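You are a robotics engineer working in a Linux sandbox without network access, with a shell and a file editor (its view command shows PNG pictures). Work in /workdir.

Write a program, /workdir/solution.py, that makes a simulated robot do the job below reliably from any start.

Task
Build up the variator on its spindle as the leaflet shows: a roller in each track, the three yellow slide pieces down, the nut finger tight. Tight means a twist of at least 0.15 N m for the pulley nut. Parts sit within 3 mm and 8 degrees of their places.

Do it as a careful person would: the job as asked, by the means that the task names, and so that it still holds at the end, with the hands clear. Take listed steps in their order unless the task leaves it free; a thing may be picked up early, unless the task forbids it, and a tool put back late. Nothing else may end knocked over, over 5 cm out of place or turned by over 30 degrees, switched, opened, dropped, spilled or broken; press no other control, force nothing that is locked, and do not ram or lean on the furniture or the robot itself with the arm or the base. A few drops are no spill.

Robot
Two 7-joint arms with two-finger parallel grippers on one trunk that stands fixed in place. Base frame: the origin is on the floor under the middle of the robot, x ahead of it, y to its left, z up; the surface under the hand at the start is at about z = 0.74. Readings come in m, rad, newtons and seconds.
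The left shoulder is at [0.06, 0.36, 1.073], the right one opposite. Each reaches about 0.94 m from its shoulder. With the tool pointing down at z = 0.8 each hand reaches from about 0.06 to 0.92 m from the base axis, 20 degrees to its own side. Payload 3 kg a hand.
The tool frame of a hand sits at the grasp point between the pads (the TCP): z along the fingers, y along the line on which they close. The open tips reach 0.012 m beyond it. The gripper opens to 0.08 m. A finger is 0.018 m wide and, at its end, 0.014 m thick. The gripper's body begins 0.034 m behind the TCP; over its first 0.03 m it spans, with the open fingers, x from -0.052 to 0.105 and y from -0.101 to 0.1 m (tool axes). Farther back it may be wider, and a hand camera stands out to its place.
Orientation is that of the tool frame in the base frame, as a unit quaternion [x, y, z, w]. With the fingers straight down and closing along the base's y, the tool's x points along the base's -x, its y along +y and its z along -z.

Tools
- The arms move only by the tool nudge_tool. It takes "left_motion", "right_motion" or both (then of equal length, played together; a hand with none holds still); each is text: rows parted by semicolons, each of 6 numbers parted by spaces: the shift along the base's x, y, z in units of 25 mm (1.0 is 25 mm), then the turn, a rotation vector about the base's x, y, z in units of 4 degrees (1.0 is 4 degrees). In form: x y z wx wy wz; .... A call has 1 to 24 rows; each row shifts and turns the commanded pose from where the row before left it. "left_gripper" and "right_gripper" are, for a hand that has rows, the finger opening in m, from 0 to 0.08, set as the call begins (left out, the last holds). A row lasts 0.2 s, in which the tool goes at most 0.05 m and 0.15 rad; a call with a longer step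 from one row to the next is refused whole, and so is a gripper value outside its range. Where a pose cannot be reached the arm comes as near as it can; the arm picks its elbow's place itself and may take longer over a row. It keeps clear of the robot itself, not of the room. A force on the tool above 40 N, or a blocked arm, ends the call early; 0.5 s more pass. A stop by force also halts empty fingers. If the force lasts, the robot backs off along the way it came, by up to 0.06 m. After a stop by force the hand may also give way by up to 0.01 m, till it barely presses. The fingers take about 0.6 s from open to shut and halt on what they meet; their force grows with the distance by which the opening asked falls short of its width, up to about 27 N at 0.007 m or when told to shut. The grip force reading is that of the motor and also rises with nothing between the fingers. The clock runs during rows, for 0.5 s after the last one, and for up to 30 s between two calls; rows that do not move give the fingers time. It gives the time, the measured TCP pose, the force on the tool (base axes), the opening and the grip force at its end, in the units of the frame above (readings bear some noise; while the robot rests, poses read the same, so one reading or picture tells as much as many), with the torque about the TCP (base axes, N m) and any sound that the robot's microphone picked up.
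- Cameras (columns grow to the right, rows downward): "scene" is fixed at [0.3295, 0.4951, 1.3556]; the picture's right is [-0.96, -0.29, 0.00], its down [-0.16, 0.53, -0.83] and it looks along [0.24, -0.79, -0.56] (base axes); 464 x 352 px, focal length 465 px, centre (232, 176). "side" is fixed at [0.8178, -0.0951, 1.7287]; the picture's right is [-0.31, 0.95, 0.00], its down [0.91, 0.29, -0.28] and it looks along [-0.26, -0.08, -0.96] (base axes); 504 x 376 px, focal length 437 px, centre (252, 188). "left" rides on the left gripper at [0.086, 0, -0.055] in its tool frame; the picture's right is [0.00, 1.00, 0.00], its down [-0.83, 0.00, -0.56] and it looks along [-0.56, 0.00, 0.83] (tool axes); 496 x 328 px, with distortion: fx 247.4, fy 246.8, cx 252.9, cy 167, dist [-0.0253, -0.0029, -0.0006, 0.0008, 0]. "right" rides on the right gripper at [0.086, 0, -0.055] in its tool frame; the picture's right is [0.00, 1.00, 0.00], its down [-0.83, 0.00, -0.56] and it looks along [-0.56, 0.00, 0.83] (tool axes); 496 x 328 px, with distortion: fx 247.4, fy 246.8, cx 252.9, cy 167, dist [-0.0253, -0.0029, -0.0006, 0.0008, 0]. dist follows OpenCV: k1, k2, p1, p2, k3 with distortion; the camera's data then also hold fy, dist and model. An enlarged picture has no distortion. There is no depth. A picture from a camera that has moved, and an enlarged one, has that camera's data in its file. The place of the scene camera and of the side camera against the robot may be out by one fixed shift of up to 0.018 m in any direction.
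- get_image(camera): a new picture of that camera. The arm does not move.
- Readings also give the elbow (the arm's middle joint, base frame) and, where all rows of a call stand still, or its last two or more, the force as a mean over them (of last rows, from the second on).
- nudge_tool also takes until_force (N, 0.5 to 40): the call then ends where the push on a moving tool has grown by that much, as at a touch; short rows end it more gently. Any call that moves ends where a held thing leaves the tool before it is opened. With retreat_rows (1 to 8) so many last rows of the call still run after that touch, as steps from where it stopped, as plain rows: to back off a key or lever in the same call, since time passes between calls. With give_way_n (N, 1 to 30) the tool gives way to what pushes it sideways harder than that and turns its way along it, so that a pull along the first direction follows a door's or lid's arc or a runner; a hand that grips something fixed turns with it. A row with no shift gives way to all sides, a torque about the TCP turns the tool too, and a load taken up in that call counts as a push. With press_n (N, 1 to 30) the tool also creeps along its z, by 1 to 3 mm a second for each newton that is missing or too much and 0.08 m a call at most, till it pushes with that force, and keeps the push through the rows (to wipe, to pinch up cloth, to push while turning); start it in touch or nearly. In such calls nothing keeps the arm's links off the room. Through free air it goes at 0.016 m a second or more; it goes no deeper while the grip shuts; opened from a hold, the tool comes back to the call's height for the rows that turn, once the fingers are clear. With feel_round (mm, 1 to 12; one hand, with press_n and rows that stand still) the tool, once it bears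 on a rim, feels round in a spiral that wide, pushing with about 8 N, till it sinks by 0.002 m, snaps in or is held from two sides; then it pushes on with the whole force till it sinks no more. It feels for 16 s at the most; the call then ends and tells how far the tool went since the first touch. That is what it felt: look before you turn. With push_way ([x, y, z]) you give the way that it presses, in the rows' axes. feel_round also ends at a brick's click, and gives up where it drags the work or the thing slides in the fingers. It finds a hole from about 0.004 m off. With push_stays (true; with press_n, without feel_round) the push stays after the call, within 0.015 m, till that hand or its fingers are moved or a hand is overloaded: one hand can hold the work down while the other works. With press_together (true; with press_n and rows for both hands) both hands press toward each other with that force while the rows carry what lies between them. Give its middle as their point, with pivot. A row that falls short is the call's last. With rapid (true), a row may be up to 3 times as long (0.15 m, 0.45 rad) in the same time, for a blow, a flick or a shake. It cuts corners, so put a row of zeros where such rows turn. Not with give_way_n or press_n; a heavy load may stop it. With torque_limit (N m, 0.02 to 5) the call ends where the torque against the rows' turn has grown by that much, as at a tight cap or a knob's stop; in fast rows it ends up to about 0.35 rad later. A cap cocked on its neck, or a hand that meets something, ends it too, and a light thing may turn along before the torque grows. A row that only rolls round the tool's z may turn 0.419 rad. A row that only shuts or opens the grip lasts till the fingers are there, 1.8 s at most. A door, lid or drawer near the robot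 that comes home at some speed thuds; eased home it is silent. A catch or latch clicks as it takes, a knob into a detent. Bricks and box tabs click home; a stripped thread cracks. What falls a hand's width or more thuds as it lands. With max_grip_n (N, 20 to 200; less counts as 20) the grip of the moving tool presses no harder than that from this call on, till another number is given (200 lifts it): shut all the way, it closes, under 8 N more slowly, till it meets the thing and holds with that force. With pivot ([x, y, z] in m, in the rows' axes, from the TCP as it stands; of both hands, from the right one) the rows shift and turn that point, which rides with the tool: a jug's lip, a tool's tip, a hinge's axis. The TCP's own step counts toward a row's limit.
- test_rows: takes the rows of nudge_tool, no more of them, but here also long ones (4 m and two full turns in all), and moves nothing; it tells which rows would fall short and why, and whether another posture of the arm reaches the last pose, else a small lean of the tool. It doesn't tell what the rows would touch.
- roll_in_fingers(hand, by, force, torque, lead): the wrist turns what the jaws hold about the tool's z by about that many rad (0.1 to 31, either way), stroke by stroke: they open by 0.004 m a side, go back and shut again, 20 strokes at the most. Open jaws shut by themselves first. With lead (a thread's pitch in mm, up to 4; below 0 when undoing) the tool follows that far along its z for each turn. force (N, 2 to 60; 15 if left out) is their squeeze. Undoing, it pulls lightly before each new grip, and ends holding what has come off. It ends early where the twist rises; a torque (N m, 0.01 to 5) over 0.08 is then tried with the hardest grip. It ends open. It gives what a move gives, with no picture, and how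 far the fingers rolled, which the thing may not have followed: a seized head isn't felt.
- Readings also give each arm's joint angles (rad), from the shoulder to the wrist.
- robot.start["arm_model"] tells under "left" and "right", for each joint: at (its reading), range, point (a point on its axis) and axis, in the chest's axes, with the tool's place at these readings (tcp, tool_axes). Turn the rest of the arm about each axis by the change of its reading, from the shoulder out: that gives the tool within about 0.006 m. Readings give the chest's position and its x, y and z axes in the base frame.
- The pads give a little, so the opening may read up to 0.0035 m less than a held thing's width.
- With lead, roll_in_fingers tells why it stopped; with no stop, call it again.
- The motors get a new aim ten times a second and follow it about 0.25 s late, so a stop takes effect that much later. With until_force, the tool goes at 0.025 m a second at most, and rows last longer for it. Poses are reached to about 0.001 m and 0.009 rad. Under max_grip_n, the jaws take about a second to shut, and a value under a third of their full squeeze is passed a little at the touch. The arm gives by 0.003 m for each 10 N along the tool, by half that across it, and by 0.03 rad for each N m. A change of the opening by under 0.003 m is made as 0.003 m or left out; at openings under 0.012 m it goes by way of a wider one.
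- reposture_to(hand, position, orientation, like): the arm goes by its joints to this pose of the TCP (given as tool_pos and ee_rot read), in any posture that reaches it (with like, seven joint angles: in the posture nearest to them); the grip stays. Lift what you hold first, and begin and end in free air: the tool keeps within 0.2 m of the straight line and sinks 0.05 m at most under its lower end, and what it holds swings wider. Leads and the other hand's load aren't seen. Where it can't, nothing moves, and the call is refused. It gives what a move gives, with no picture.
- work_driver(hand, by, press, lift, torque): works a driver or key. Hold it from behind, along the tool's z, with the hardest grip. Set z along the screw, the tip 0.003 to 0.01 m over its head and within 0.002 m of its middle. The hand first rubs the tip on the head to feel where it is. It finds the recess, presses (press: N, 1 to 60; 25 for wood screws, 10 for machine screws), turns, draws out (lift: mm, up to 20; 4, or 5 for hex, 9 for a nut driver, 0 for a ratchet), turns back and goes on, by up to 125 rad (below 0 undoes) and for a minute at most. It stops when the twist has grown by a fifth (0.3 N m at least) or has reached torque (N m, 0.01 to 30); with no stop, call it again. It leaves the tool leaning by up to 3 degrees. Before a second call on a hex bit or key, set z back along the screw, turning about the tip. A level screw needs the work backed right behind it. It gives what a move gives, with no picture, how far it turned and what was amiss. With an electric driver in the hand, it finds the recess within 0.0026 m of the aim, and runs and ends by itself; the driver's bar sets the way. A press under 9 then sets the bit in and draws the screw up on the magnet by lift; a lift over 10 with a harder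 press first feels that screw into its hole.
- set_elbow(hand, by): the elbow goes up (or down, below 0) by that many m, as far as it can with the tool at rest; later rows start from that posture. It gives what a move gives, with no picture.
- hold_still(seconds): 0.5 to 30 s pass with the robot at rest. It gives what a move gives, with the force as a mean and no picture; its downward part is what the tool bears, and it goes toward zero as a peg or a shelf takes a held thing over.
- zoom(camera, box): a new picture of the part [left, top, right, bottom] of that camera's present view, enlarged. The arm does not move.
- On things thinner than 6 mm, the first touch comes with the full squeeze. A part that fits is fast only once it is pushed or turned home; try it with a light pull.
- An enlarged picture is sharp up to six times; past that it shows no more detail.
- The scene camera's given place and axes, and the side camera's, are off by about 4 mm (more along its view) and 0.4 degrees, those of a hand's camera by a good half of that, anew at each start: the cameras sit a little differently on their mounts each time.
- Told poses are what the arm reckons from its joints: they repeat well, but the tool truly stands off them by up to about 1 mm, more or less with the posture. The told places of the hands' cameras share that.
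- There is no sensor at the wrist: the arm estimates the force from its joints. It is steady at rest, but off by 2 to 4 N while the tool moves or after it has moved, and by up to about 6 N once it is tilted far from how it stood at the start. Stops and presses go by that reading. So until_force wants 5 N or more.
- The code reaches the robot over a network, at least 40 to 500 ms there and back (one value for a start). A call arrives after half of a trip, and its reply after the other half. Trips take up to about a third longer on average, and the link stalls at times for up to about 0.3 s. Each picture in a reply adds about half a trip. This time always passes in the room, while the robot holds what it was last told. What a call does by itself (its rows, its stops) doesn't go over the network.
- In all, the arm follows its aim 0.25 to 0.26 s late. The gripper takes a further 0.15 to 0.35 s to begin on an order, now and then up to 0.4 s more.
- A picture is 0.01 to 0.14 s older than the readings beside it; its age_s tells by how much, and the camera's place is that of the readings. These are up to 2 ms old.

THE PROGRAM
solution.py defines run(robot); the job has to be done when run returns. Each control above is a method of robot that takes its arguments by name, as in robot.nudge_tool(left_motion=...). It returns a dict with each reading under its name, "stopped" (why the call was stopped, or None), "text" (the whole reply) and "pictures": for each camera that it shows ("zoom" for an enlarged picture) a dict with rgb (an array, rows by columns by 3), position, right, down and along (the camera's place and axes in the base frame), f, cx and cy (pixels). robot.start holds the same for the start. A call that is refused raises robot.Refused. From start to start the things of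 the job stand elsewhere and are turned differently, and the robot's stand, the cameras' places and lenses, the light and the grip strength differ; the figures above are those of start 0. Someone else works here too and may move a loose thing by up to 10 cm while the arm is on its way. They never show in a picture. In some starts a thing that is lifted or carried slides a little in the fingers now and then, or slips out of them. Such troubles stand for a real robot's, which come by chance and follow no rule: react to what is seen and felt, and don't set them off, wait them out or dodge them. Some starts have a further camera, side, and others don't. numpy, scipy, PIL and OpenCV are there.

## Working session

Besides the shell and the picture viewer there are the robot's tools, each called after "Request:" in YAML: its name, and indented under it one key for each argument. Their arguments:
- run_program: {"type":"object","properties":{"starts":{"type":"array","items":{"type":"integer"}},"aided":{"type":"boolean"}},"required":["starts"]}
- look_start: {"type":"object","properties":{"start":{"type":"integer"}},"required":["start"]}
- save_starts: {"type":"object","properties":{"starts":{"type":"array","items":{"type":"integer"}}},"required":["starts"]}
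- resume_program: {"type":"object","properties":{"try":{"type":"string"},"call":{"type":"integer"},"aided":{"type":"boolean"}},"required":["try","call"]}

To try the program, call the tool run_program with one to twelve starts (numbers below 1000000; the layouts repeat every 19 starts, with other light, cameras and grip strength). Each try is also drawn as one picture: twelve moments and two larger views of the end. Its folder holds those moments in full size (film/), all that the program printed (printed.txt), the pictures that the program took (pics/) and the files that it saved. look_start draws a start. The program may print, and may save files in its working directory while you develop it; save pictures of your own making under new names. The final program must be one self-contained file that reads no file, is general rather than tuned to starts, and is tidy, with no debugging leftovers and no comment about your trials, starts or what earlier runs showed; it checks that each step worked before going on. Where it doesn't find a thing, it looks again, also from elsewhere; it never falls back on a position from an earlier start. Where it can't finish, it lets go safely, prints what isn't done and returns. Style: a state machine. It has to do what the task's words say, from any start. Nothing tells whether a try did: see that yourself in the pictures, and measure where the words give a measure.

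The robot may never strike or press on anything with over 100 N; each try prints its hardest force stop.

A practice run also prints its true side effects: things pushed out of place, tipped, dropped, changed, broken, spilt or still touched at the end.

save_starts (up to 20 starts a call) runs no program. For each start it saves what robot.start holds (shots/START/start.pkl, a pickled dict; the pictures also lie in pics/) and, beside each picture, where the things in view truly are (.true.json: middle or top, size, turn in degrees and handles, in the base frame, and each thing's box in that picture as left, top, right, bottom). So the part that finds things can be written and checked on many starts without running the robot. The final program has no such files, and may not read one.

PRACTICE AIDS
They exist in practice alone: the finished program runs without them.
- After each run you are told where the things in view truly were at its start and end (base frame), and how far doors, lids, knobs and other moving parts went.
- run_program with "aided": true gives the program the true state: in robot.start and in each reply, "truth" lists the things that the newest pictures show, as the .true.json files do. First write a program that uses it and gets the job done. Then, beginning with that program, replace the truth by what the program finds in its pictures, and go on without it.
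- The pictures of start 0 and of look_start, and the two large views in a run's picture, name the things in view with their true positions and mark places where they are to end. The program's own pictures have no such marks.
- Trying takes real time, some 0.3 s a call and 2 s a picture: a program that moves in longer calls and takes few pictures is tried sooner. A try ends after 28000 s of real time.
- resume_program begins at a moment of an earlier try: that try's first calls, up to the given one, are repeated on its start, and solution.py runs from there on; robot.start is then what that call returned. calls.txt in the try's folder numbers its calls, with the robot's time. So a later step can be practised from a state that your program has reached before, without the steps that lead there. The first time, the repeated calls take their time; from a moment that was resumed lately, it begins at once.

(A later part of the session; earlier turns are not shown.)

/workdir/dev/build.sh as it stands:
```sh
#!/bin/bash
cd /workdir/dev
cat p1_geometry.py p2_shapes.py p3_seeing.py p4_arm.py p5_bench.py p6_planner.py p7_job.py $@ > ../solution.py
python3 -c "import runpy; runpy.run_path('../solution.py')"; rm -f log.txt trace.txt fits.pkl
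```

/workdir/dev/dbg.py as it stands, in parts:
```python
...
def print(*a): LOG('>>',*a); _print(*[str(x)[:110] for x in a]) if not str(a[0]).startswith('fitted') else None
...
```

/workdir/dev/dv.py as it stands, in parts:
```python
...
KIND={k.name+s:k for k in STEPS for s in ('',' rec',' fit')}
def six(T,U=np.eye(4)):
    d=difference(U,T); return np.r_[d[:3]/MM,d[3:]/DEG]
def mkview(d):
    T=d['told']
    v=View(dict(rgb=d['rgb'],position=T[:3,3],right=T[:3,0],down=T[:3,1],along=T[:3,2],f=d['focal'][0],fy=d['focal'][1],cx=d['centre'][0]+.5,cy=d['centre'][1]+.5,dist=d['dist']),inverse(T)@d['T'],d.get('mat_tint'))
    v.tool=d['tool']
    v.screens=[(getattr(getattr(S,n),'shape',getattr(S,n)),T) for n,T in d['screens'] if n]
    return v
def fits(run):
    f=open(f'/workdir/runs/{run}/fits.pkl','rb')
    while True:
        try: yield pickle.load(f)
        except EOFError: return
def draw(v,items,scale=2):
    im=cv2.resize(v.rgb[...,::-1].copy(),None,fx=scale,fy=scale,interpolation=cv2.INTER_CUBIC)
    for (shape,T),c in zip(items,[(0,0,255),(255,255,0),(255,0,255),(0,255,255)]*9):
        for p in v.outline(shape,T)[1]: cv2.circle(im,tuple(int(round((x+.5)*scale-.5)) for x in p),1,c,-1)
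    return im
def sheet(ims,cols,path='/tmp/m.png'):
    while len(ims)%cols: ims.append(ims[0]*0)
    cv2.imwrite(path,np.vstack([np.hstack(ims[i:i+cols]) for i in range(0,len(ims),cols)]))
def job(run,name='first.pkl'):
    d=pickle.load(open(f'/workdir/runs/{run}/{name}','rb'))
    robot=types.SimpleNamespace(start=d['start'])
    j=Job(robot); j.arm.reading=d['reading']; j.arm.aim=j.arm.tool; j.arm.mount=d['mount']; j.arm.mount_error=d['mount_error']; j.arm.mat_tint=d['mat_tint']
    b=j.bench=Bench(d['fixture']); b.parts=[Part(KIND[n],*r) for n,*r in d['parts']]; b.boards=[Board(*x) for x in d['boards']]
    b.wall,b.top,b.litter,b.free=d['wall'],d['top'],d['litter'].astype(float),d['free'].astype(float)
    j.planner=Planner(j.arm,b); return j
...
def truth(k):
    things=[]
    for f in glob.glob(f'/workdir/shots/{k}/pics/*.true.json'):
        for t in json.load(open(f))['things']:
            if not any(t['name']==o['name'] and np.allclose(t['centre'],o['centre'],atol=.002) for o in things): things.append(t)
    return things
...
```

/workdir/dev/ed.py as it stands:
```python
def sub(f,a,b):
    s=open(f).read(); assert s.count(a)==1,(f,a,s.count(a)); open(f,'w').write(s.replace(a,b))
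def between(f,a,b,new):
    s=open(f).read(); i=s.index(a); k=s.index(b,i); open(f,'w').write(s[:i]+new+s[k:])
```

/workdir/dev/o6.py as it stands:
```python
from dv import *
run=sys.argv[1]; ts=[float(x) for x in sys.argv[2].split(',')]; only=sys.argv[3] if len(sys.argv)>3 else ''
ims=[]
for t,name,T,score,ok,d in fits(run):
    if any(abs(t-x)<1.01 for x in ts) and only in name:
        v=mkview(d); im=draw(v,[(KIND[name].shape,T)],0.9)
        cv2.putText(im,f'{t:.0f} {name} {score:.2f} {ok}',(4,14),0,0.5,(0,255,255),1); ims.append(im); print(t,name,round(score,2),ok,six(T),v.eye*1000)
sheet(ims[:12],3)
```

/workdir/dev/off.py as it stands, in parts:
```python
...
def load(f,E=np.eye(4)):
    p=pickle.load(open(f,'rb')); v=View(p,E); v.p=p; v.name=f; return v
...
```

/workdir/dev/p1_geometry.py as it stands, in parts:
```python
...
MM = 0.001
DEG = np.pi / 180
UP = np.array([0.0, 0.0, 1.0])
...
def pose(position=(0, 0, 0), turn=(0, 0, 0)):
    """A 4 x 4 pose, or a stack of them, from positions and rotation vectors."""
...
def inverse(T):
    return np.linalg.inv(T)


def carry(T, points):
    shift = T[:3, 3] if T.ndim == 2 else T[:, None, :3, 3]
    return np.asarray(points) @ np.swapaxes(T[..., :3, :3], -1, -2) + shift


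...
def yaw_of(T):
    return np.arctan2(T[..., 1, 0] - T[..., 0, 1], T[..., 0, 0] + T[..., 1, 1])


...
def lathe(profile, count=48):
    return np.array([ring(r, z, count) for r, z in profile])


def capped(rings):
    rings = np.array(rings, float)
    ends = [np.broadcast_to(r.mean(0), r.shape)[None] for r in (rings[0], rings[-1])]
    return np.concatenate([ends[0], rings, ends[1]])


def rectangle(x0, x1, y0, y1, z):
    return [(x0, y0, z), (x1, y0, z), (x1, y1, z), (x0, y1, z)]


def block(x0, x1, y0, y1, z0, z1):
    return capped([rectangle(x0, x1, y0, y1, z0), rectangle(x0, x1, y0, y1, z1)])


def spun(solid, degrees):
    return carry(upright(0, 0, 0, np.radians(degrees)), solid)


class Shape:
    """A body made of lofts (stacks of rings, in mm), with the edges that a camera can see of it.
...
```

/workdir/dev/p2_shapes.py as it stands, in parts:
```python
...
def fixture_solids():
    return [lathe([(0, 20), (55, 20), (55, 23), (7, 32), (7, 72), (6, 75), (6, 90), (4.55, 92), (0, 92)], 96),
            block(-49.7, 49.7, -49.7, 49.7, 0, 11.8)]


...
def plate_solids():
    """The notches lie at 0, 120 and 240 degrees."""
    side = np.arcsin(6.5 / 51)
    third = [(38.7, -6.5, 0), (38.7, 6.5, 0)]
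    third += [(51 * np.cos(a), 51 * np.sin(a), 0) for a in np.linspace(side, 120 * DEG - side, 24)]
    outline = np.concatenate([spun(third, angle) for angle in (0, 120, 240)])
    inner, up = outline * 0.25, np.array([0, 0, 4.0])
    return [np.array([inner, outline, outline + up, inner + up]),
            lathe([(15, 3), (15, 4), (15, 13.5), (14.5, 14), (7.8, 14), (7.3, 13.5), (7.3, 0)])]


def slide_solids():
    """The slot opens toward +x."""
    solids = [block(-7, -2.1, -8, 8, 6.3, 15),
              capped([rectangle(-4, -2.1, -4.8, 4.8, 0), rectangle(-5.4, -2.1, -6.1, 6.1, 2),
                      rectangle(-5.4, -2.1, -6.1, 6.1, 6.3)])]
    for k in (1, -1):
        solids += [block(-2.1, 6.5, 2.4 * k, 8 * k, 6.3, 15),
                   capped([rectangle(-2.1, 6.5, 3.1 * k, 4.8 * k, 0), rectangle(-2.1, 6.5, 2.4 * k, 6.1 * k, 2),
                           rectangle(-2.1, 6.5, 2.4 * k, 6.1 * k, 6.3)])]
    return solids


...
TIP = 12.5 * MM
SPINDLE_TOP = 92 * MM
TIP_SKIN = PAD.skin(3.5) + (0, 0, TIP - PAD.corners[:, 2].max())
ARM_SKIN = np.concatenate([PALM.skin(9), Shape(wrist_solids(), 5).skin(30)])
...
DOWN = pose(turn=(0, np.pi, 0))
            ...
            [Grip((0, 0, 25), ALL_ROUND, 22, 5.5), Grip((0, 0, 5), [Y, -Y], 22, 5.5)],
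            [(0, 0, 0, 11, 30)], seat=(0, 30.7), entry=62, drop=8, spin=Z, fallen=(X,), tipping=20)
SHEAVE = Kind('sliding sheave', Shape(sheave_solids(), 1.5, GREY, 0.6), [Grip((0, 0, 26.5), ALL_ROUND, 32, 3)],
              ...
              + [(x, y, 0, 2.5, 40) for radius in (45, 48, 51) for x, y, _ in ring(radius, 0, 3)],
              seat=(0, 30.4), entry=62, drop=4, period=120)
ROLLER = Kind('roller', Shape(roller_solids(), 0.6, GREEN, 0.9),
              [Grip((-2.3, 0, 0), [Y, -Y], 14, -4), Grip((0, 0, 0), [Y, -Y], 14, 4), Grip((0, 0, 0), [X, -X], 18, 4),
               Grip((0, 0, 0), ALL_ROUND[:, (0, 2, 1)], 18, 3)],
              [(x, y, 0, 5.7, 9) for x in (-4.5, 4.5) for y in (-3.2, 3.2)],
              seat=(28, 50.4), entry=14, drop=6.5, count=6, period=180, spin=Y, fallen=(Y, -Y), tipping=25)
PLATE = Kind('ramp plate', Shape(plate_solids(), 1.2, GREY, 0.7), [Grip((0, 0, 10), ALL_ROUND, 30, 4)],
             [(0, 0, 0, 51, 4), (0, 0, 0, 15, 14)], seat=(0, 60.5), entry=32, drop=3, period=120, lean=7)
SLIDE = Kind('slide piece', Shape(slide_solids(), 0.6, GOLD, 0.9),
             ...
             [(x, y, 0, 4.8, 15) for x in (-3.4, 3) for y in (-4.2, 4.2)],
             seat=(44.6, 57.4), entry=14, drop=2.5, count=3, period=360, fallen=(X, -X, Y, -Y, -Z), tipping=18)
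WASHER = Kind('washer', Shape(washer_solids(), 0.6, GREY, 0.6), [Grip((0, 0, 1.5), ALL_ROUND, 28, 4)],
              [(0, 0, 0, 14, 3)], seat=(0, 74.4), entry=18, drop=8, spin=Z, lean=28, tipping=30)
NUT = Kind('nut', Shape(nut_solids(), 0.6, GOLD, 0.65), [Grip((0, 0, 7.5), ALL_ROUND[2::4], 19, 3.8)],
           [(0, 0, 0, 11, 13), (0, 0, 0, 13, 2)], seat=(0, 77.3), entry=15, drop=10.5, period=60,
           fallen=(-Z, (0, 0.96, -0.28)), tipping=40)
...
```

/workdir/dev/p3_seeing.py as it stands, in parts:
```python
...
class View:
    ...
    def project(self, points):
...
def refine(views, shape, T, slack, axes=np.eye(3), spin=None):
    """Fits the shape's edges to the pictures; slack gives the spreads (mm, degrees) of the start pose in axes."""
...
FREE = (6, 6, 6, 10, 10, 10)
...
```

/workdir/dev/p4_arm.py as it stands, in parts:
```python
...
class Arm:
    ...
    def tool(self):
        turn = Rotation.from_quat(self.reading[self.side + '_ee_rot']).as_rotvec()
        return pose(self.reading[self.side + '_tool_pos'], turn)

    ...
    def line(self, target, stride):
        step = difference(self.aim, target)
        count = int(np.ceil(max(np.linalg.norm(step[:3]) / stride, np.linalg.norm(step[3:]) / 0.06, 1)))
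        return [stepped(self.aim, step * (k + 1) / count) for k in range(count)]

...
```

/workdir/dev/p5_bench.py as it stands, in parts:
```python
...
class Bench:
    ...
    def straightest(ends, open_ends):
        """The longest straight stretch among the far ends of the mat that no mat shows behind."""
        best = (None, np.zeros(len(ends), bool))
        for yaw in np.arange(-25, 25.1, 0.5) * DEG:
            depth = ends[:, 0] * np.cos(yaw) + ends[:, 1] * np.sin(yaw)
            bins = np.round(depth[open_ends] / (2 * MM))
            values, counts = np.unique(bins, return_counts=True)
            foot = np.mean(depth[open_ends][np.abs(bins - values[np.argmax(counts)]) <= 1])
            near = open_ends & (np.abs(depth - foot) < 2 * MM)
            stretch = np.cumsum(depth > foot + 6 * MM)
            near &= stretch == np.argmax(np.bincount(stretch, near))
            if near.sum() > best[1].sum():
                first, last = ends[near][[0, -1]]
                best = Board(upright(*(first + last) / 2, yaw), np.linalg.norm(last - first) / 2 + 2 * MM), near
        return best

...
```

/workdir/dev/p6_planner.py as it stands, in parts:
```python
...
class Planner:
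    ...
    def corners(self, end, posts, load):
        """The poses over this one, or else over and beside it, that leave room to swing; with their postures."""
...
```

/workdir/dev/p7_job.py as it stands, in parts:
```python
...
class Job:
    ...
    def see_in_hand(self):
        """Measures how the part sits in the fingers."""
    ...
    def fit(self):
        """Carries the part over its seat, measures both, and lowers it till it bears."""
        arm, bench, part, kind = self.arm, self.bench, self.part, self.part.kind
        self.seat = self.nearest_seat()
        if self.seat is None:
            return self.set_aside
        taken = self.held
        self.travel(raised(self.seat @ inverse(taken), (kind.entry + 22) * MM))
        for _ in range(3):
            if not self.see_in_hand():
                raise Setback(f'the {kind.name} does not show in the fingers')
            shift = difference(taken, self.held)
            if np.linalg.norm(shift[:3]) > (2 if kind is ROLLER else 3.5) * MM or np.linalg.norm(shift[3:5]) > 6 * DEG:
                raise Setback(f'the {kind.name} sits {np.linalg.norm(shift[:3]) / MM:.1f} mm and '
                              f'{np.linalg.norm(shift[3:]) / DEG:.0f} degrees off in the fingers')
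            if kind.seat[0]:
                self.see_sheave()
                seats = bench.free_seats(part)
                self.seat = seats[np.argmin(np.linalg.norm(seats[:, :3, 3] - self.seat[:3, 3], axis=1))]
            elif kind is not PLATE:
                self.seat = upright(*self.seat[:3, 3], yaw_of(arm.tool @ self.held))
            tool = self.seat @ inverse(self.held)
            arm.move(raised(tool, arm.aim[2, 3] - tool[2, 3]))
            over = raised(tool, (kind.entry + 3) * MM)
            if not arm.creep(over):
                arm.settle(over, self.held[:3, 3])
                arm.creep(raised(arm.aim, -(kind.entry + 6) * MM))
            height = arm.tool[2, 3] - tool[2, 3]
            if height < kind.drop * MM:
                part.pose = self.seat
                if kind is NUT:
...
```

```bash
cd /workdir; ls runs/025_start1 runs/025_start1/film; awk '$1>=470 && $1<=498' runs/025_start1/trace.txt | cut -c1-190 | sed 's/  */ /g'; python3 - <<'E'
import json,glob
for f in glob.glob('/workdir/shots/0/pics/*.true.json'):
    for t in json.load(open(f))['things']:
        if t['name'] in('leaflet','slide piece','ramp plate'): print({k:v for k,v in t.items() if k!='box'})
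    break
E
ls runs/025_start1/pics | tail -3
```

```text
runs/025_start1:
calls.txt
end.pkl
film
film.png
first.pkl
fits.pkl
log.txt
pics
printed.txt
solution.py
survey.pkl
trace.txt

runs/025_start1/film:
00_0s.png
01_77s.png
02_133s.png
03_267s.png
04_414s.png
05_706s.png
06_871s.png
07_1190s.png
08_1464s.png
09_1996s.png
10_2330s.png
11_2621s.png
 471.1 r nudge tool [ 646. -447.3 821.8] yaw -60 aim-tool [-0.5 -0.3 0.2 0.1 0.1 0.2] F [ 0.6 -0.2 1.4] gap 37.4 q [0.01, 0.52, -0.16, 2.06, 0.14, 0.57, 0.8] [] 
 472.1 r nudge tool [ 645.7 -447.5 821.7] yaw -60 aim-tool [-0.2 -0.1 0.3 0.1 0.2 0.2] F [ 0.6 -0.6 1.6] gap 26.3 q [0.01, 0.52, -0.16, 2.06, 0.14, 0.57, 0.8] ['right_gripper'] 
 476.0 r nudge tool [ 645.8 -447.1 759.4] yaw -60 aim-tool [-0.3 -0.5 0.6 0.1 0.2 0.2] F [0.5 0.4 1.9] gap 26.3 q [-0.01, 0.66, -0.13, 2.02, 0.18, 0.47, 0.78] ['until_force'] 
 477.5 r nudge tool [ 645.7 -447. 759.5] yaw -60 aim-tool [-0.2 -0.6 0.5 0.1 0.2 0.2] F [0.6 0.3 1.8] gap 15.5 q [-0.01, 0.66, -0.13, 2.02, 0.18, 0.47, 0.78] ['right_gripper'] 
 479.6 r nudge tool [ 645.3 -447.8 789.8] yaw -60 aim-tool [0.2 0.2 0.2 0.1 0.2 0.2] F [-0.1 -0.5 -1. ] gap 15.5 q [0.0, 0.59, -0.14, 2.04, 0.16, 0.52, 0.79] [] 
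 481.8 r repos tool [ 703.1 -275. 852.8] yaw -62 aim-tool [ 1. 1.4 -0. -0. 0.2 -0.1] F [ 0.2 -1.2 0.4] gap 15.5 q [0.14, 0.58, -0.01, 1.83, 0.01, 0.72, 1.22] [] 
 484.1 r nudge tool [ 704. -273.9 852.8] yaw -62 aim-tool [ 0.2 0.5 -0. -0.1 -0.1 0.2] F [ 0.5 0.7 -1.3] gap 15.5 q [0.13, 0.59, 0.0, 1.83, 0.02, 0.72, 1.19] [] 
 485.8 r nudge tool [ 703.9 -273.5 833.4] yaw -62 aim-tool [ 0.3 0.1 -0. -0.1 -0.1 0.2] F [-0.8 0.3 2.3] gap 15.5 q [0.13, 0.62, 0.0, 1.82, 0.02, 0.69, 1.19] ['until_force'] 
 487.7 r nudge tool [ 704.7 -272.9 820.9] yaw -62 aim-tool [0. 0. 0. 0. 0. 0.] F [-0.3 -0.5 0.6] gap 15.5 q [0.13, 0.65, 0.0, 1.82, 0.03, 0.67, 1.19] ['until_force'] stopped in row 6 (righ
 489.0 r nudge tool [ 704.8 -272.8 820.7] yaw -62 aim-tool [0. 0. 0. 0. 0. 0.] F [ 0.5 -0.3 2.5] gap 15.5 q [0.13, 0.65, 0.0, 1.82, 0.03, 0.67, 1.19] ['until_force'] stopped in row 2 (righ
 491.0 r nudge tool [ 704.3 -273.1 851.8] yaw -62 aim-tool [ 0.5 0.3 0.6 -0.1 0.1 0. ] F [-0.7 0. -0.9] gap 15.5 q [0.13, 0.59, -0.0, 1.83, 0.03, 0.72, 1.19] [] 
 492.6 r nudge tool [ 704.2 -273.1 851.4] yaw -60 aim-tool [ 0.3 0.4 1. 0.1 0.1 -0.3] F [-0.3 -0.6 0. ] gap 15.5 q [0.13, 0.59, 0.0, 1.83, 0.02, 0.72, 1.17] [] 
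 494.2 r nudge tool [ 704.3 -273.1 832.2] yaw -60 aim-tool [ 0.2 0.4 1.2 0. 0.2 -0.3] F [0.3 0.5 0.6] gap 15.5 q [0.13, 0.62, 0.0, 1.82, 0.03, 0.69, 1.16] ['until_force'] 
 496.1 r nudge tool [ 704.5 -273.1 820.8] yaw -60 aim-tool [0. 0. 0. 0. 0. 0.] F [-0.8 -0.2 2.5] gap 15.5 q [0.13, 0.65, 0.0, 1.82, 0.03, 0.67, 1.16] ['until_force'] stopped in row 6 (righ
 497.4 r nudge tool [ 704.6 -272.9 820.7] yaw -60 aim-tool [0. 0. 0. 0. 0. 0.] F [-0.9 -0.2 2.2] gap 15.5 q [0.13, 0.65, 0.0, 1.82, 0.03, 0.67, 1.16] ['until_force'] stopped in row 2 (righ
{'name': 'ramp plate', 'centre': [0.512, -0.415, 0.753], 'size': [0.102, 0.1, 0.014], 'yaw': 12.0, 'tilt': 6, 'foot_top_z': [0.739, 0.766]}
{'name': 'slide piece', 'centre': [0.561, -0.083, 0.748], 'size': [0.014, 0.016, 0.015], 'yaw': 138.0, 'tilt': 0, 'foot_top_z': [0.74, 0.755]}
{'name': 'slide piece', 'centre': [0.447, -0.186, 0.748], 'size': [0.014, 0.016, 0.015], 'yaw': -133.0, 'tilt': 0, 'foot_top_z': [0.74, 0.755]}
{'name': 'slide piece', 'centre': [0.54, 0.039, 0.748], 'size': [0.014, 0.016, 0.015], 'yaw': 37.0, 'tilt': 0, 'foot_top_z': [0.74, 0.755]}
989_zoom.png
997_zoom.json
997_zoom.png
```

```bash
cd /workdir/dev; python3 o6.py 025_start1 465,469,476,482,491
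```

```text
465.2 ramp plate fit 0.44 True [ 682.8 -234.6  799.9   -0.2    0.2  -61.6] [ 600.4 -210.2  932.1]
469.0 slide piece rec 0.66 True [ 645.5 -447.6  739.2   -0.     0.   -59.8] [ 600.4 -370.8  877. ]
476.0 slide piece fit 0.75 True [ 645.  -446.4  741.    -0.1   -0.3  -59.7] [ 602.  -372.4  814.7]
481.8 slide piece fit 0.68 True [ 704.  -276.1  832.9   -0.6   -0.6  -62.8] [ 662.1 -198.9  908.1]
481.8 sliding sheave fit 0.59 True [ 684.  -234.8  769.6    0.    -0.   177.8] [ 662.2 -198.9  908.3]
491.0 slide piece fit 0.67 True [ 705.3 -273.5  831.6   -0.    -0.2  -62.3] [ 662.7 -198.   908.3]
491.0 sliding sheave fit 0.61 True [ 683.7 -234.5  769.6    0.    -0.   178.9] [ 662.7 -198.1  908.1]
```

View /tmp/m.png

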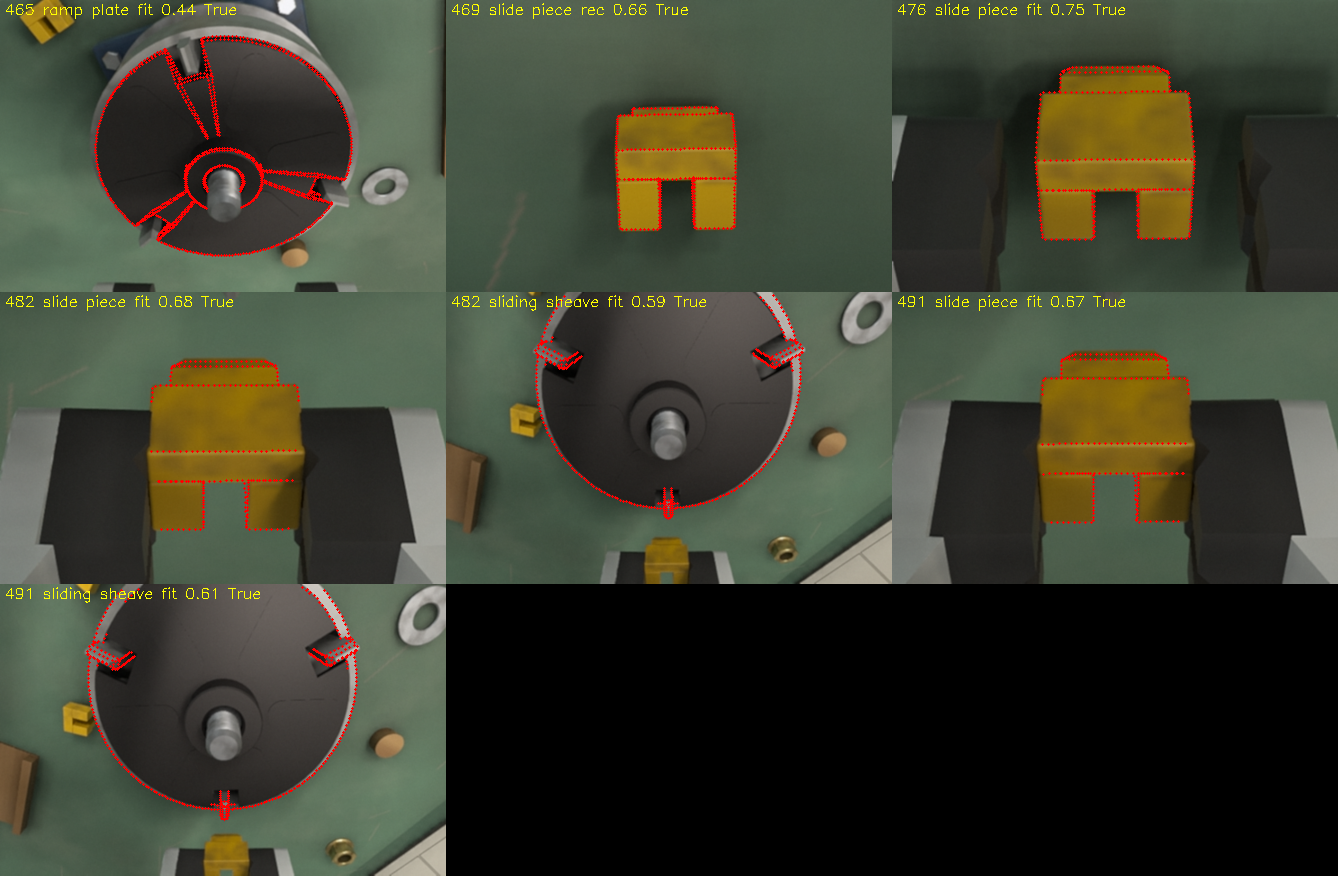

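```bash
cd /workdir; grep -n -i "slide" dev/e*.py dev/lib0.py | cut -c1-200 | head -30; for r in runs/01[0-7]_start0; do echo $r; grep -i -c slide $r/solution.py; done
```

```text
dev/e1.py:12:                ('nut',things(T,'pulley nut')[0]['centre'],0.02),('boss',things(T,'pulley boss')[0]['centre'],0.025),('slide',things(T,'slide piece')[0]['centre'],0.018),('roller',things(
dev/e10.py:8:    rough=[slide_over(v,FIXTURE,upright(x,y,0.74),0.04) for x in np.arange(0.42,0.76,0.06) for y in np.arange(-0.38,-0.1,0.06)]
dev/e2.py:25:                ('nut',things(T,'pulley nut')[0]['centre'],0.015),('slide',things(T,'slide piece')[0]['centre'],0.013)]:
dev/e5.py:13:            rough.append(slide_over(v,FIXTURE,upright(x,y,0.74),0.04))
dev/e6.py:3:SH=dict(boss=Shape(boss_solids(),0.8),sheave=Shape(sheave_solids(),1.5),roller=Shape(roller_solids(),0.6),plate=Shape(plate_solids(),1.2),slide=Shape(slide_solids(),0.6),washer=Shape(washe
dev/e6.py:4:NAME={'pulley boss':'boss','sliding sheave':'sheave','roller weight':'roller','ramp plate':'plate','slide piece':'slide','pulley washer':'washer','pulley nut':'nut'}
dev/e6.py:5:GRIP=dict(boss=(22,32),sheave=(32,36),roller=(14,16),plate=(30,18),slide=(16,20.5),washer=(28,12.8),nut=(19,16))
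dev/e6.py:49:    f=refine([v],SH[k],v.tool@H,(2,.5,2,3,5,3 if k in('roller','slide','nut') else 8),v.tool[:3,:3],(10,6,4,3,2))
dev/e6.py:102:    for n,T in enumerate(P['slide']):
dev/e6.py:105:        H,r=pick(arm,'slide',T,None,rel)
dev/e6.py:106:        S=at(0.0447*np.cos(a),0.0447*np.sin(a),0.0587,a); put(arm,'slide',H,S,0.017,0.002); release(arm,'slide',S)
dev/e7.py:3:SH=dict(boss=Shape(boss_solids(),0.8),sheave=Shape(sheave_solids(),1.5),roller=Shape(roller_solids(),0.6),plate=Shape(plate_solids(),1.2),slide=Shape(slide_solids(),0.6),washer=Shape(washe
dev/e7.py:4:NAME={'pulley boss':'boss','sliding sheave':'sheave','roller weight':'roller','ramp plate':'plate','slide piece':'slide','pulley washer':'washer','pulley nut':'nut'}
dev/e7.py:5:GRIP=dict(boss=(22,32),sheave=(32,36),roller=(14,16),plate=(30,18),slide=(16,20.5),washer=(28,12.8),nut=(19,16))
dev/e7.py:50:    f=refine([v],SH[k],v.tool@H,(2,.5,2,3,5,3 if k in('roller','slide','nut') else 8),v.tool[:3,:3],(10,6,4,3,2))
dev/e8.py:3:SH=dict(boss=Shape(boss_solids(),0.8),sheave=Shape(sheave_solids(),1.5),roller=Shape(roller_solids(),0.6),plate=Shape(plate_solids(),1.2),slide=Shape(slide_solids(),0.6),washer=Shape(washe
dev/e8.py:4:NAME={'pulley boss':'boss','sliding sheave':'sheave','roller weight':'roller','ramp plate':'plate','slide piece':'slide','pulley washer':'washer','pulley nut':'nut'}
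dev/e8.py:5:GRIP=dict(boss=(22,32),sheave=(32,36),roller=(14,16),plate=(30,18),slide=(16,20.5),washer=(28,12.8),nut=(19,16))
dev/e8.py:50:    f=refine([v],SH[k],v.tool@H,(2,.5,2,3,5,3 if k in('roller','slide','nut') else 8),v.tool[:3,:3],(10,6,4,3,2))
dev/e9.py:3:SH=dict(boss=Shape(boss_solids(),0.8),sheave=Shape(sheave_solids(),1.5),roller=Shape(roller_solids(),0.6),plate=Shape(plate_solids(),1.2),slide=Shape(slide_solids(),0.6),washer=Shape(washe
dev/e9.py:4:NAME={'pulley boss':'boss','sliding sheave':'sheave','roller weight':'roller','ramp plate':'plate','slide piece':'slide','pulley washer':'washer','pulley nut':'nut'}
dev/e9.py:5:GRIP=dict(boss=(22,32),sheave=(32,36),roller=(14,16),plate=(30,18),slide=(16,20.5),washer=(28,12.8),nut=(19,16))
dev/e9.py:50:    f=refine([v],SH[k],v.tool@H,(2,.5,2,3,5,3 if k in('roller','slide','nut') else 8),v.tool[:3,:3],(10,6,4,3,2))
runs/010_start0
12
runs/011_start0
9
runs/012_start0
9
runs/013_start0
9
runs/014_start0
9
runs/015_start0
9
runs/016_start0
9
runs/017_start0
9
```

```bash
cd /workdir; sed -n 52,112p dev/e6.py | cut -c1-220; grep -i -A6 slide runs/010_start0/printed.txt | cut -c1-200 | head -50
```

```text
    return H2
def put(arm,k,H,S,above,back=0,op=8):
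    G=S@inverse(H)
    travel(arm,raised(G,above+0.005),0.90)
    H=inhand(arm,k,H)
    if k in('boss','washer','nut'):
        now=arm.tool@H; S=upright(*S[:3,3],yaw_of(now))
    G=S@inverse(H)
    arm.move(raised(G,above)); arm.settle(raised(G,above),point=H[:3,3])
    f0=arm.force
    s=arm.play(arm.line(raised(arm.aim,-above-back),0.004),until_force=7)
    print(' lowered',s,six(arm.tool@H,S),arm.force-f0)
    arm.look_at(carry(S,SH[k].corners),0.015)
    return H
def release(arm,k,S,op=8):
    arm.set_opening(arm.gap+op*MM); arm.move(raised(arm.aim,0.05))
    v=arm.look_at(carry(S,SH[k].corners),0.01)
    f=refine([v],SH[k],S,(2,2,2,3,3,5)); print(' placed',six(f.pose,S),round(f.score,2),[ (a,b) for a,b in arm.reading.items() if 'sound' in a or 'hear' in a])
    return f.pose
def run(robot):
    left=Arm(robot,'left'); left.move(pointing_down((0.40,0.36,1.10)),0.04)
    arm=Arm(robot,'right'); arm.reading=left.reading
    P={}
    for t in robot.start['truth']:
        k=NAME.get(t['name'])
        if k:
            T=upright(*t['centre'],(t['yaw']+(30 if k in('sheave','plate') else 0))*DEG); T[:3,3]-=(0,0,SH[k].middle[2]); P.setdefault(k,[]).append(T)
    F=upright(0.6327,-0.1846,0.7395); x0,y0=F[:2,3]
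    V=[]
    for dx,dy,z,yaw in [(0,0.05,0.95,0),(0,-0.05,0.95,0),(0,0,0.87,-60),(0,0,0.87,0),(0,0,0.87,60),(0,0,0.87,120),(0,0,0.87,180),(0,0,0.95,150),(0,0,0.95,60)]:
        arm.move(pointing_down((x0+dx,y0+dy,z),yaw*DEG),opening=0.03)
        v=arm.look_at(carry(F,FIXTURE.corners)); arm.learn_mount(v); V.append(v)
    arm.move(pointing_down((x0-0.1,y0,0.95),0))
    fv=arm.look_at(np.concatenate([carry(p,PAD.corners) for p in arm.finger_poses(arm.tool)])); fv.screens=[]
    E,fit=calibrate(V,[(fv,arm.finger_poses(fv.told@inverse(arm.mount)))],F,np.eye(4)); arm.mount_error=E; F=fit.pose
    print('E',six(E),'F',six(F))
    at=lambda x,y,z,yaw=0: upright(x0+F[0,3]-x0+x,F[1,3]+y,F[2,3]+z,yaw)
    H,r=pick(arm,'boss',P['boss'][0],[0,0]); S=at(0,0,0.031,-r); put(arm,'boss',H,S,0.066,0.002); release(arm,'boss',S)
    H,r=pick(arm,'sheave',P['sheave'][0],[0,0]); S=at(0,0,0.0305,wrapped(-r-np.pi,120*DEG)*0+np.pi+120*DEG*round((-r-np.pi)/(120*DEG))); put(arm,'sheave',H,S,0.066,0.002); SV=release(arm,'sheave',S)
    order=[3]
    for n,i in enumerate(order):
        a=yaw_of(SV)+(30+60*n)*DEG
        T=P['roller'][i]
        if abs(wrapped(yaw_of(T)))>np.pi/2: T=T@upright(0,0,0,np.pi)
        sgn=1 if abs(wrapped(a-30*DEG))<=np.pi/2+0.1 else -1
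        H,r=pick(arm,'roller',T,None,0,-sgn*0.002)
        S=upright(F[0,3]+0.0282*np.cos(a),F[1,3]+0.0282*np.sin(a),SV[2,3]+0.0215,a+(0 if sgn>0 else np.pi))
        H=put(arm,'roller',H,raised(S,0.0065),0.02); release(arm,'roller',S,4)
    SV=refine([arm.look_at(carry(SV,RIBS.corners))],RIBS,SV,(.3,.3,.5,.3,.3,5)).pose; print('ribs',six(SV))
    H,r=pick(arm,'plate',P['plate'][0],[60*DEG,0],free=6*DEG); S=at(0,0,0.061,yaw_of(SV)+120*DEG*round((-r-yaw_of(SV))/(120*DEG))); put(arm,'plate',H,S,0.036,0.002); PL=release(arm,'plate',S)
    for n,T in enumerate(P['slide']):
        a=yaw_of(SV)+120*n*DEG
        rel=[q for q in (0,np.pi) if abs(wrapped(a+q-60*DEG))<135*DEG and abs(wrapped(yaw_of(T)+q-60*DEG))<135*DEG][0]
        H,r=pick(arm,'slide',T,None,rel)
        S=at(0.0447*np.cos(a),0.0447*np.sin(a),0.0587,a); put(arm,'slide',H,S,0.017,0.002); release(arm,'slide',S)
    H,r=pick(arm,'washer',P['washer'][0],[50*DEG,0],free=24*DEG); S=at(0,0,0.075,-r); put(arm,'washer',H,S,0.022,0.002); release(arm,'washer',S)
    T=P['nut'][0]; H,r=pick(arm,'nut',T,None,-60*DEG*round(yaw_of(T)/(60*DEG))); S=at(0,0,0.078,-r); put(arm,'nut',H,S,0.018,0.002)
    for k in range(4):
        arm.call('roll_in_fingers',hand='right',by=25,force=15,torque=0.25,lead=1.25); print(arm.reading['text'][:1200])
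        arm.look_at(carry(S,SH['nut'].corners),0.015)
slide seen [560.5 -82.3 740.9  -1.1   0.2 138.4] 0.79
 at grip None [-0.   0.8 -0.1 -0.1 -0.4 -0.2] [-0.1  1.6  1.4]
 gap 0.0152 26.8 [-0.4  1.1  1.5]
 in hand [ 0.5  0.1 -0.  -0.2  0.7 -0.1] 0.73 gap 0.0152
 lowered None [ 0.3  0.1 -1.6 -0.2 -0.   0.4] [ 0.3 -1.3  2.1]
 placed [-0.1  1.  -0.4  2.7  1.4  0.2] 0.73 []
Traceback (most recent call last):
```

```bash
cd /workdir/dev; cat > o11.py <<'E'
from dv import *
F=[f for f in fits('025_start1') if f[1].startswith('slide')]
pairs=[]
for a,b in zip(F,F[1:]):
    if a[1].endswith('rec') and b[1].endswith('fit') and b[2][2,3]<0.745 and 3<b[0]-a[0]<15: pairs.append(([mkview(a[5]),mkview(b[5])],a[2]))
print(len(pairs),[round(yaw_of(p[1])/DEG-yaw_of(p[0][0].tool@DOWN)/DEG) for p in pairs])
pairs=pairs[:40:4]
def solids(p):
    x0,x1,W,H,sz,sl,sb,lw,lx=p
    s=[block(x0,sb,-W,W,sz,H),capped([rectangle(lx+1.4,sb,-lw+1.3,lw-1.3,0),rectangle(lx,sb,-lw,lw,2),rectangle(lx,sb,-lw,lw,sz)])]
    for k in (1,-1):
        s+=[block(sb,x1,sl*k,W*k,sz,H),capped([rectangle(sb,x1,(sl+.7)*k,(lw-1.3)*k,0),rectangle(sb,x1,sl*k,lw*k,2),rectangle(sb,x1,sl*k,lw*k,sz)])]
    return s
def score(p,show=False):
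    sh=Shape(solids(p),0.4); tot=[]
    for V,T in pairs:
        f=refine(V,sh,T,(3,3,3,.01,.01,5)); tot.append(f.score)
        if show: print(six(f.pose,T),round(f.score,2))
    return np.mean(tot)
p=np.array([-7,6.5,8,15,6.3,2.4,-2.1,6.1,-5.4]); best=score(p,1); print(best)
for st in (.2,.1):
  for rep in range(2):
    for i in range(9):
        for s in (1,-1):
            while True:
                q=p.copy(); q[i]+=s*st; c=score(q)
                if c>best+.0005: p,best=q,c
                else: break
    print(p.round(2).tolist(),best)
score(p,1)
E
time python3 o11.py
```

```text
40 [-181, 1, 0, 1, 1, 0, 0, 1, 0, 1, 0, -1, 0, 0, 0, 0, 0, 1, 0, 0, 0, 0, 0, -1, 0, 0, 0, 1, 0, 0, 0, 0, 0, 0, 0, 0, 0, 1, 0, 0]
[ 0.6 -0.8  1.5 -0.  -0.   0.3] 0.73
[-0.7  1.3  2.2 -0.   0.  -0. ] 0.74
[-0.1  1.4  2.1 -0.  -0.   0.4] 0.77
[-0.8  0.9  1.7 -0.   0.   0.5] 0.69
[-1.2  0.1  1.7  0.   0.  -0.4] 0.75
[-1.3  0.   2.   0.   0.  -0.2] 0.75
[-1.  -0.2  1.4 -0.   0.  -0.4] 0.74
[-1.3 -0.3  2.  -0.   0.   0. ] 0.72
[-1.   0.2  1.6  0.  -0.  -0.2] 0.69
[-1.  -0.2  1.5 -0.   0.  -0.2] 0.76
0.7333053116097334
[-7.0, 6.5, 8.0, 15.0, 6.5, 2.4, -2.1, 6.1, -5.4] 0.7358062699601272
[-7.0, 6.5, 8.0, 15.0, 6.5, 2.4, -2.1, 6.1, -5.4] 0.7358062699601272
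[-7.0, 6.5, 8.0, 15.1, 6.5, 2.4, -2.1, 6.1, -5.4] 0.7369886869677238
[-7.0, 6.5, 8.0, 15.1, 6.5, 2.4, -2.1, 6.1, -5.4] 0.7369886869677238
[ 0.5 -0.7  1.3 -0.  -0.   0.3] 0.73
[-0.7  1.2  2.1 -0.   0.  -0. ] 0.74
[-0.1  1.4  2.  -0.  -0.   0.3] 0.78
[-0.8  0.8  1.6 -0.   0.   0.6] 0.69
[-1.2  0.1  1.7  0.  -0.  -0.4] 0.76
[-1.3  0.   1.9  0.   0.  -0.2] 0.75
[-1.  -0.1  1.3 -0.   0.  -0.4] 0.74
[-1.3 -0.3  1.9 -0.   0.   0. ] 0.72
[-1.   0.2  1.4  0.  -0.  -0.3] 0.71
[-1.  -0.2  1.4 -0.   0.  -0.2] 0.76
real	0m42.505s
user	1m9.516s
sys	0m0.471s
```

```bash
cd /workdir/dev; cat > o11.py <<'E'
from dv import *
for run in sys.argv[1:]:
  for name in ('slide','roller','boss','washer','nut'):
    F=[f for f in fits(run) if f[1].startswith(name)]
    out=[]
    for a,b in zip(F,F[1:]):
        if a[1].endswith('rec') and b[1].endswith('fit') and b[2][2,3]<0.753 and 3<b[0]-a[0]<15 and len(out)<10:
            k=KIND[a[1]]; z=[];c=[]
            for f in (a,b):
                v=mkview(f[5]); T=f[2]
                for _ in range(2): T=refine([v],k.shape,T,(6,6,6,.01,.01,5),spin=k.spin).pose
                z.append(carry(T,k.shape.middle)[2]); c.append(v.eye[2])
            s=(c[0]-c[1])/((c[0]-z[0])-(c[1]-z[1])); zt=c[1]-s*(c[1]-z[1]); h=np.ptp(k.shape.corners[:,2])/2
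            out.append([(z[0]-h)*1000,(z[1]-h)*1000,(s-1)*100,(zt-h*s)*1000])
    if out: print(run,name,len(out),np.median(out,0),np.std(out,0))
E
python3 o11.py 025_start1 025_start0 024_start1; grep calibrated ../runs/025_start*/log.txt
```

```text
025_start1 slide 10 [741.1 741.1  -0.1 741.2] [0.3 0.1 0.4 0.3]
025_start1 roller 8 [739.  740.   -1.4 740.9] [0.5 0.3 0.6 0.5]
025_start1 boss 1 [739.7 740.   -0.4 740.3] [0. 0. 0. 0.]
025_start0 roller 6 [739.4 740.5  -1.4 741.6] [0.3 0.2 0.5 0.6]
025_start0 boss 1 [740.  740.4  -0.7 741.1] [0. 0. 0. 0.]
../runs/025_start0/log.txt:    33    4 calibrated [-1.9  1.7  0.5 -0.   0.1  0. ] [ 632.7 -184.7  739.6    0.     0.     0. ] [13.3 20.9]
../runs/025_start1/log.txt:    32    4 calibrated [-0.8 -0.5 -0.8 -0.1 -0.1  0.2] [ 683.3 -234.9  739.2    0.     0.    -0. ] [15.7 18.7]
```

```bash
cd /workdir; grep -h -i -E "calib|^E |^F " runs/018_start*/printed.txt runs/018_start*/log.txt runs/0{19,20,24}_start*/log.txt 2>/dev/null | cut -c1-160 | head -20; ls runs/018_start2; head -c 600 runs/018_start2/printed.txt
```

```text
    34    4 calibrated [-1.8  2.   0.7  0.   0.1  0.1] [ 632.6 -184.6  739.6    0.     0.    -0.1] [13.3 20.9]
    32    4 calibrated [-2.   2.   0.6  0.   0.2  0. ] [ 632.6 -184.6  739.6    0.     0.     0.1] [13.3 20.9]
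    32    4 calibrated [-0.6 -0.6 -0.7 -0.1 -0.1  0.2] [ 683.3 -234.8  739.1    0.     0.    -0.1] [15.7 18.7]
    34    3 calibrated [-2.2  1.8  0.5 -0.   0.2 -0. ] [ 632.7 -184.4  739.7    0.     0.     0.1] [13.3 20.9]
    32    3 calibrated [-1.  -0.6 -0.9 -0.1 -0.   0.2] [ 683.3 -234.8  739.4    0.     0.    -0. ] [15.7 18.6]
calls.txt
film
film.png
pics
printed.txt
solution.py
tiles.pkl
[0.8, 0.79] [ 0.535 -0.237  0.741]
```

```bash
cd /workdir/dev; cat > /tmp/t.py <<'E'
from dv import *
for k in (0,1): print([t for t in truth(k) if t['name']=='leaflet'])
for r in ('025_start0','025_start1','024_start0','024_start1'):
    b=job(r).bench; print([(six(x.pose)[[0,1,5]],round(x.half_width*1000,1)) for x in b.boards],b.wall)
E
PYTHONPATH=. python3 /tmp/t.py; python3 - <<'E'
import json,glob
for f in sorted(glob.glob('/workdir/shots/*/pics/*.true.json')):
    for t in json.load(open(f))['things']:
        if t['name']=='leaflet': print(f[15:],t['centre'],t['size'],t['yaw'])
E
```

```text
Traceback (most recent call last):
  File "/tmp/t.py", line 1, in <module>
    from dv import *
  File "/workdir/dev/dv.py", line 2, in <module>
    import sys,pickle,glob,os,types,numpy as np,cv2,json
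ModuleNotFoundError: No module named 'cv2'
```

```bash
cd /workdir/dev; cp /tmp/t.py o12.py; python3 o12.py; cat ../runs/025_start1/pics/*.true.json 2>/dev/null | head -c 300; grep -l leaflet -r ../shots ../start0 ../runs/0*/pics/*.json 2>/dev/null | head -3
```

```text
[]
[]
[(array([ 812.7, -229.7,   -0.5]), np.float64(216.0)), (array([870.2, 186.3,   0. ]), np.float64(50.0))] -0.5336546239538713
[(array([ 914.8, -288.4,   -1.5]), np.float64(215.6)), (array([921.3, 135.1,   0.5]), np.float64(51.0))] -0.5848586444535016Traceback (most recent call last):
  File "/workdir/dev/o12.py", line 4, in <module>
    b=job(r).bench; print([(six(x.pose)[[0,1,5]],round(x.half_width*1000,1)) for x in b.boards],b.wall)
      ~~~^^^
  File "/workdir/dev/dv.py", line 31, in job
    d=pickle.load(open(f'/workdir/runs/{run}/{name}','rb'))
                  ~~~~^^^^^^^^^^^^^^^^^^^^^^^^^^^^^^^^^^^^
FileNotFoundError: [Errno 2] No such file or directory: '/workdir/runs/024_start0/first.pkl'
```

```bash
cd /workdir/dev; cat > o12.py <<'E'
from dv import *
j=job('025_start0','end.pkl'); b=j.bench
ims=[]
for t,name,T,score,ok,d in fits('025_start0'):
    if name=='roller rec' and T[0,3]>.82:
        v=mkview(d); im=draw(v,[(ROLLER.shape,T)],1.3)
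        for y in np.arange(-30,1,5):
            p=v.project(np.array([[x*MM,y*MM,.74] for x in (805,850)]))*1.3
            cv2.line(im,tuple(map(int,p[0])),tuple(map(int,p[1])),(0,255,255) if y==-15 else (255,0,0),1)
        ims.append(im); print(t,v.eye)
sheet(ims,2)
E
python3 o12.py
```

```text
66.7 [ 0.5 -0.2  1.1]
365.3 [0.9 0.  0.9]
```

View /tmp/m.png

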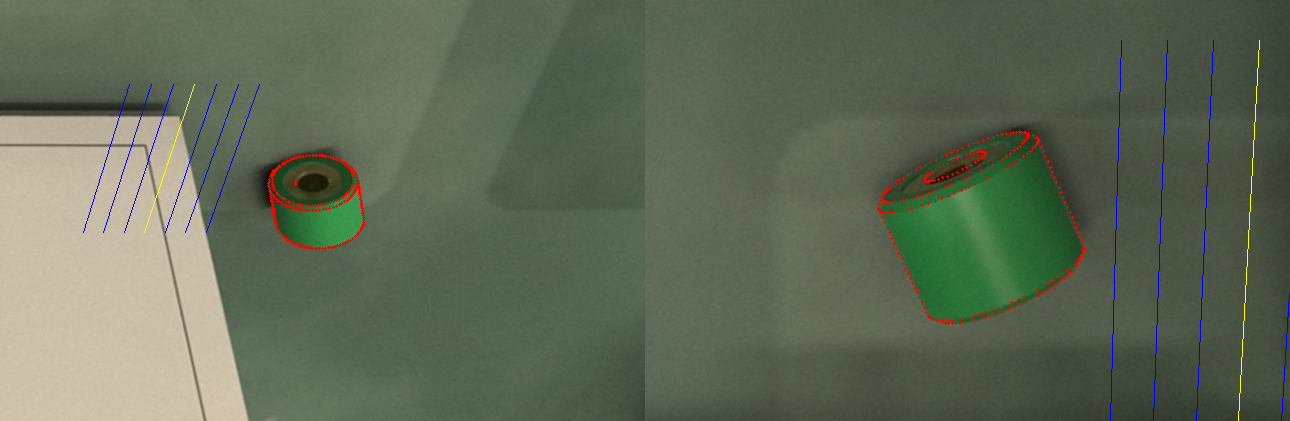

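```bash
cd /workdir/dev; cat > /tmp/e.py <<'E'
import sys; sys.path.insert(0,'.')
from ed import *
sub('p5_bench.py',"np.linalg.norm(last - first) / 2 + 2 * MM)","np.linalg.norm(last - first) / 2)")
f='p2_shapes.py'
sub(f,"""    return [lathe([(0, 20), (55, 20), (55, 23), (7, 32), (7, 72), (6, 75), (6, 90), (4.55, 92), (0, 92)], 96),
            block(-49.7, 49.7, -49.7, 49.7, 0, 11.8)]""","""    profile = [(0, 19.5), (55, 19.5), (55, 22.5), (7, 31.5), (7, 71.5), (6, 74.5), (6, 89.5), (4.55, 91.5), (0, 91.5)]
    return [lathe(profile, 96), block(-49.7, 49.7, -49.7, 49.7, 0, 11.3)]""")
sub(f,"SPINDLE_TOP = 92 * MM\n","")
sub(f,"seat=(0, 30.7)","seat=(0, 30.2)"); sub(f,"seat=(0, 30.4)","seat=(0, 30)"); sub(f,"seat=(28, 50.4)","seat=(28, 50)")
sub(f,"seat=(0, 60.5)","seat=(0, 60.2)"); sub(f,"seat=(44.6, 57.4)","seat=(44.1, 57)"); sub(f,"seat=(0, 74.4)","seat=(0, 74)"); sub(f,"seat=(0, 77.3)","seat=(0, 77)")
sub(f,"""                           rectangle(-2.1, 6.5, 2.4 * k, 6.1 * k, 6.3)])]
    return solids""","""                           rectangle(-2.1, 6.5, 2.4 * k, 6.1 * k, 6.3)])]
    return [1.012 * solid for solid in solids]""")
sub(f,"""    outline = np.concatenate([spun(third, angle) for angle in (0, 120, 240)])
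    inner, up = outline * 0.25, np.array([0, 0, 4.0])
""","""    hub = [(14 * np.cos(a), 14 * np.sin(a), 0) for a in np.r_[-30, 30, np.linspace(31, 89, 24)] * DEG]
    outline, inner = (np.concatenate([spun(points, angle) for angle in (0, 120, 240)]) for points in (third, hub))
    up = 4 * UP
""")
f='p7_job.py'
sub(f,"""        for _ in range(3):
            if not self.see_in_hand():""","""        for aside in (0, -0.8 * MM, 0.8 * MM):
            if not self.see_in_hand():""")
sub(f,"            tool = self.seat @ inverse(self.held)\n","            tool = self.seat @ pose(aside * X) @ inverse(self.held)\n")
E
python3 /tmp/e.py; echo "MOST_SETBACKS=7" >> dbg.py; grep -n SPINDLE_TOP p*.py; cat > o12.py <<'E'
from dv import *
ims=[]
for t,name,T,score,ok,d in fits('025_start1'):
    if name.startswith('ramp') and t<470:
        v=mkview(d); f=refine([v],PLATE.shape,T,FREE); print(t,name,round(score,2),round(f.score,2),six(f.pose,T)); ims.append(draw(v,[(PLATE.shape,f.pose)],.9))
sheet(ims[-3:],3)
E
python3 o12.py
```

```text
35.1 ramp plate rec 0.49 0.65 [-0.   0.   0.1  0.1  0.  -0. ]
35.1 ramp plate rec 0.25 0.28 [-0.   0.2  2.5 -0.7 -4.9  0. ]
100.5 ramp plate rec 0.49 0.65 [-0.   0.   0.1  0.1  0.1 -0. ]
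100.5 ramp plate rec 0.28 0.31 [ 1.9 -1.5 -2.9 -0.5  2.1  0.7]
435.2 ramp plate rec 0.42 0.55 [ 0. -0. -0. -0.  0. -0.]
446.2 ramp plate fit 0.46 0.56 [-0.  -0.   0.   0.   0.1  0. ]
455.7 ramp plate fit 0.45 0.53 [ 0.  -0.  -0.1 -0.  -0.1  0.1]
465.2 ramp plate fit 0.44 0.57 [-0.   0.  -0.  -0.1  0.  -0.1]
```

View /tmp/m.png

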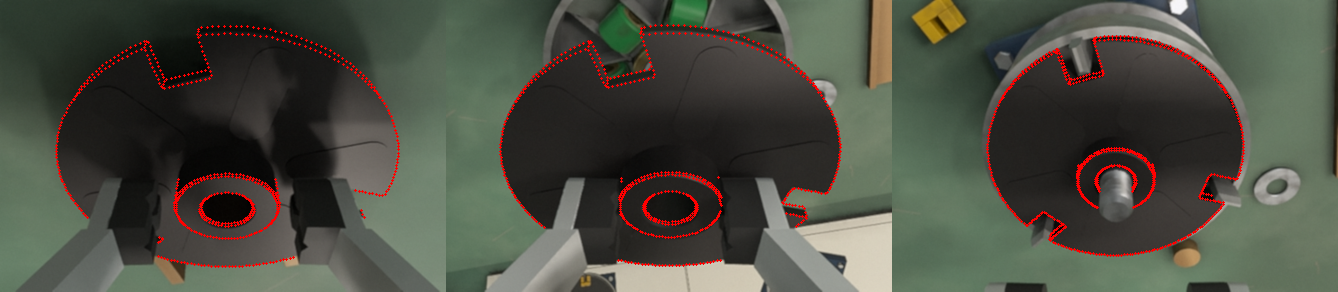

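```bash
cd /workdir/dev; ./build.sh dbg.py
```

```text
(no output)
```

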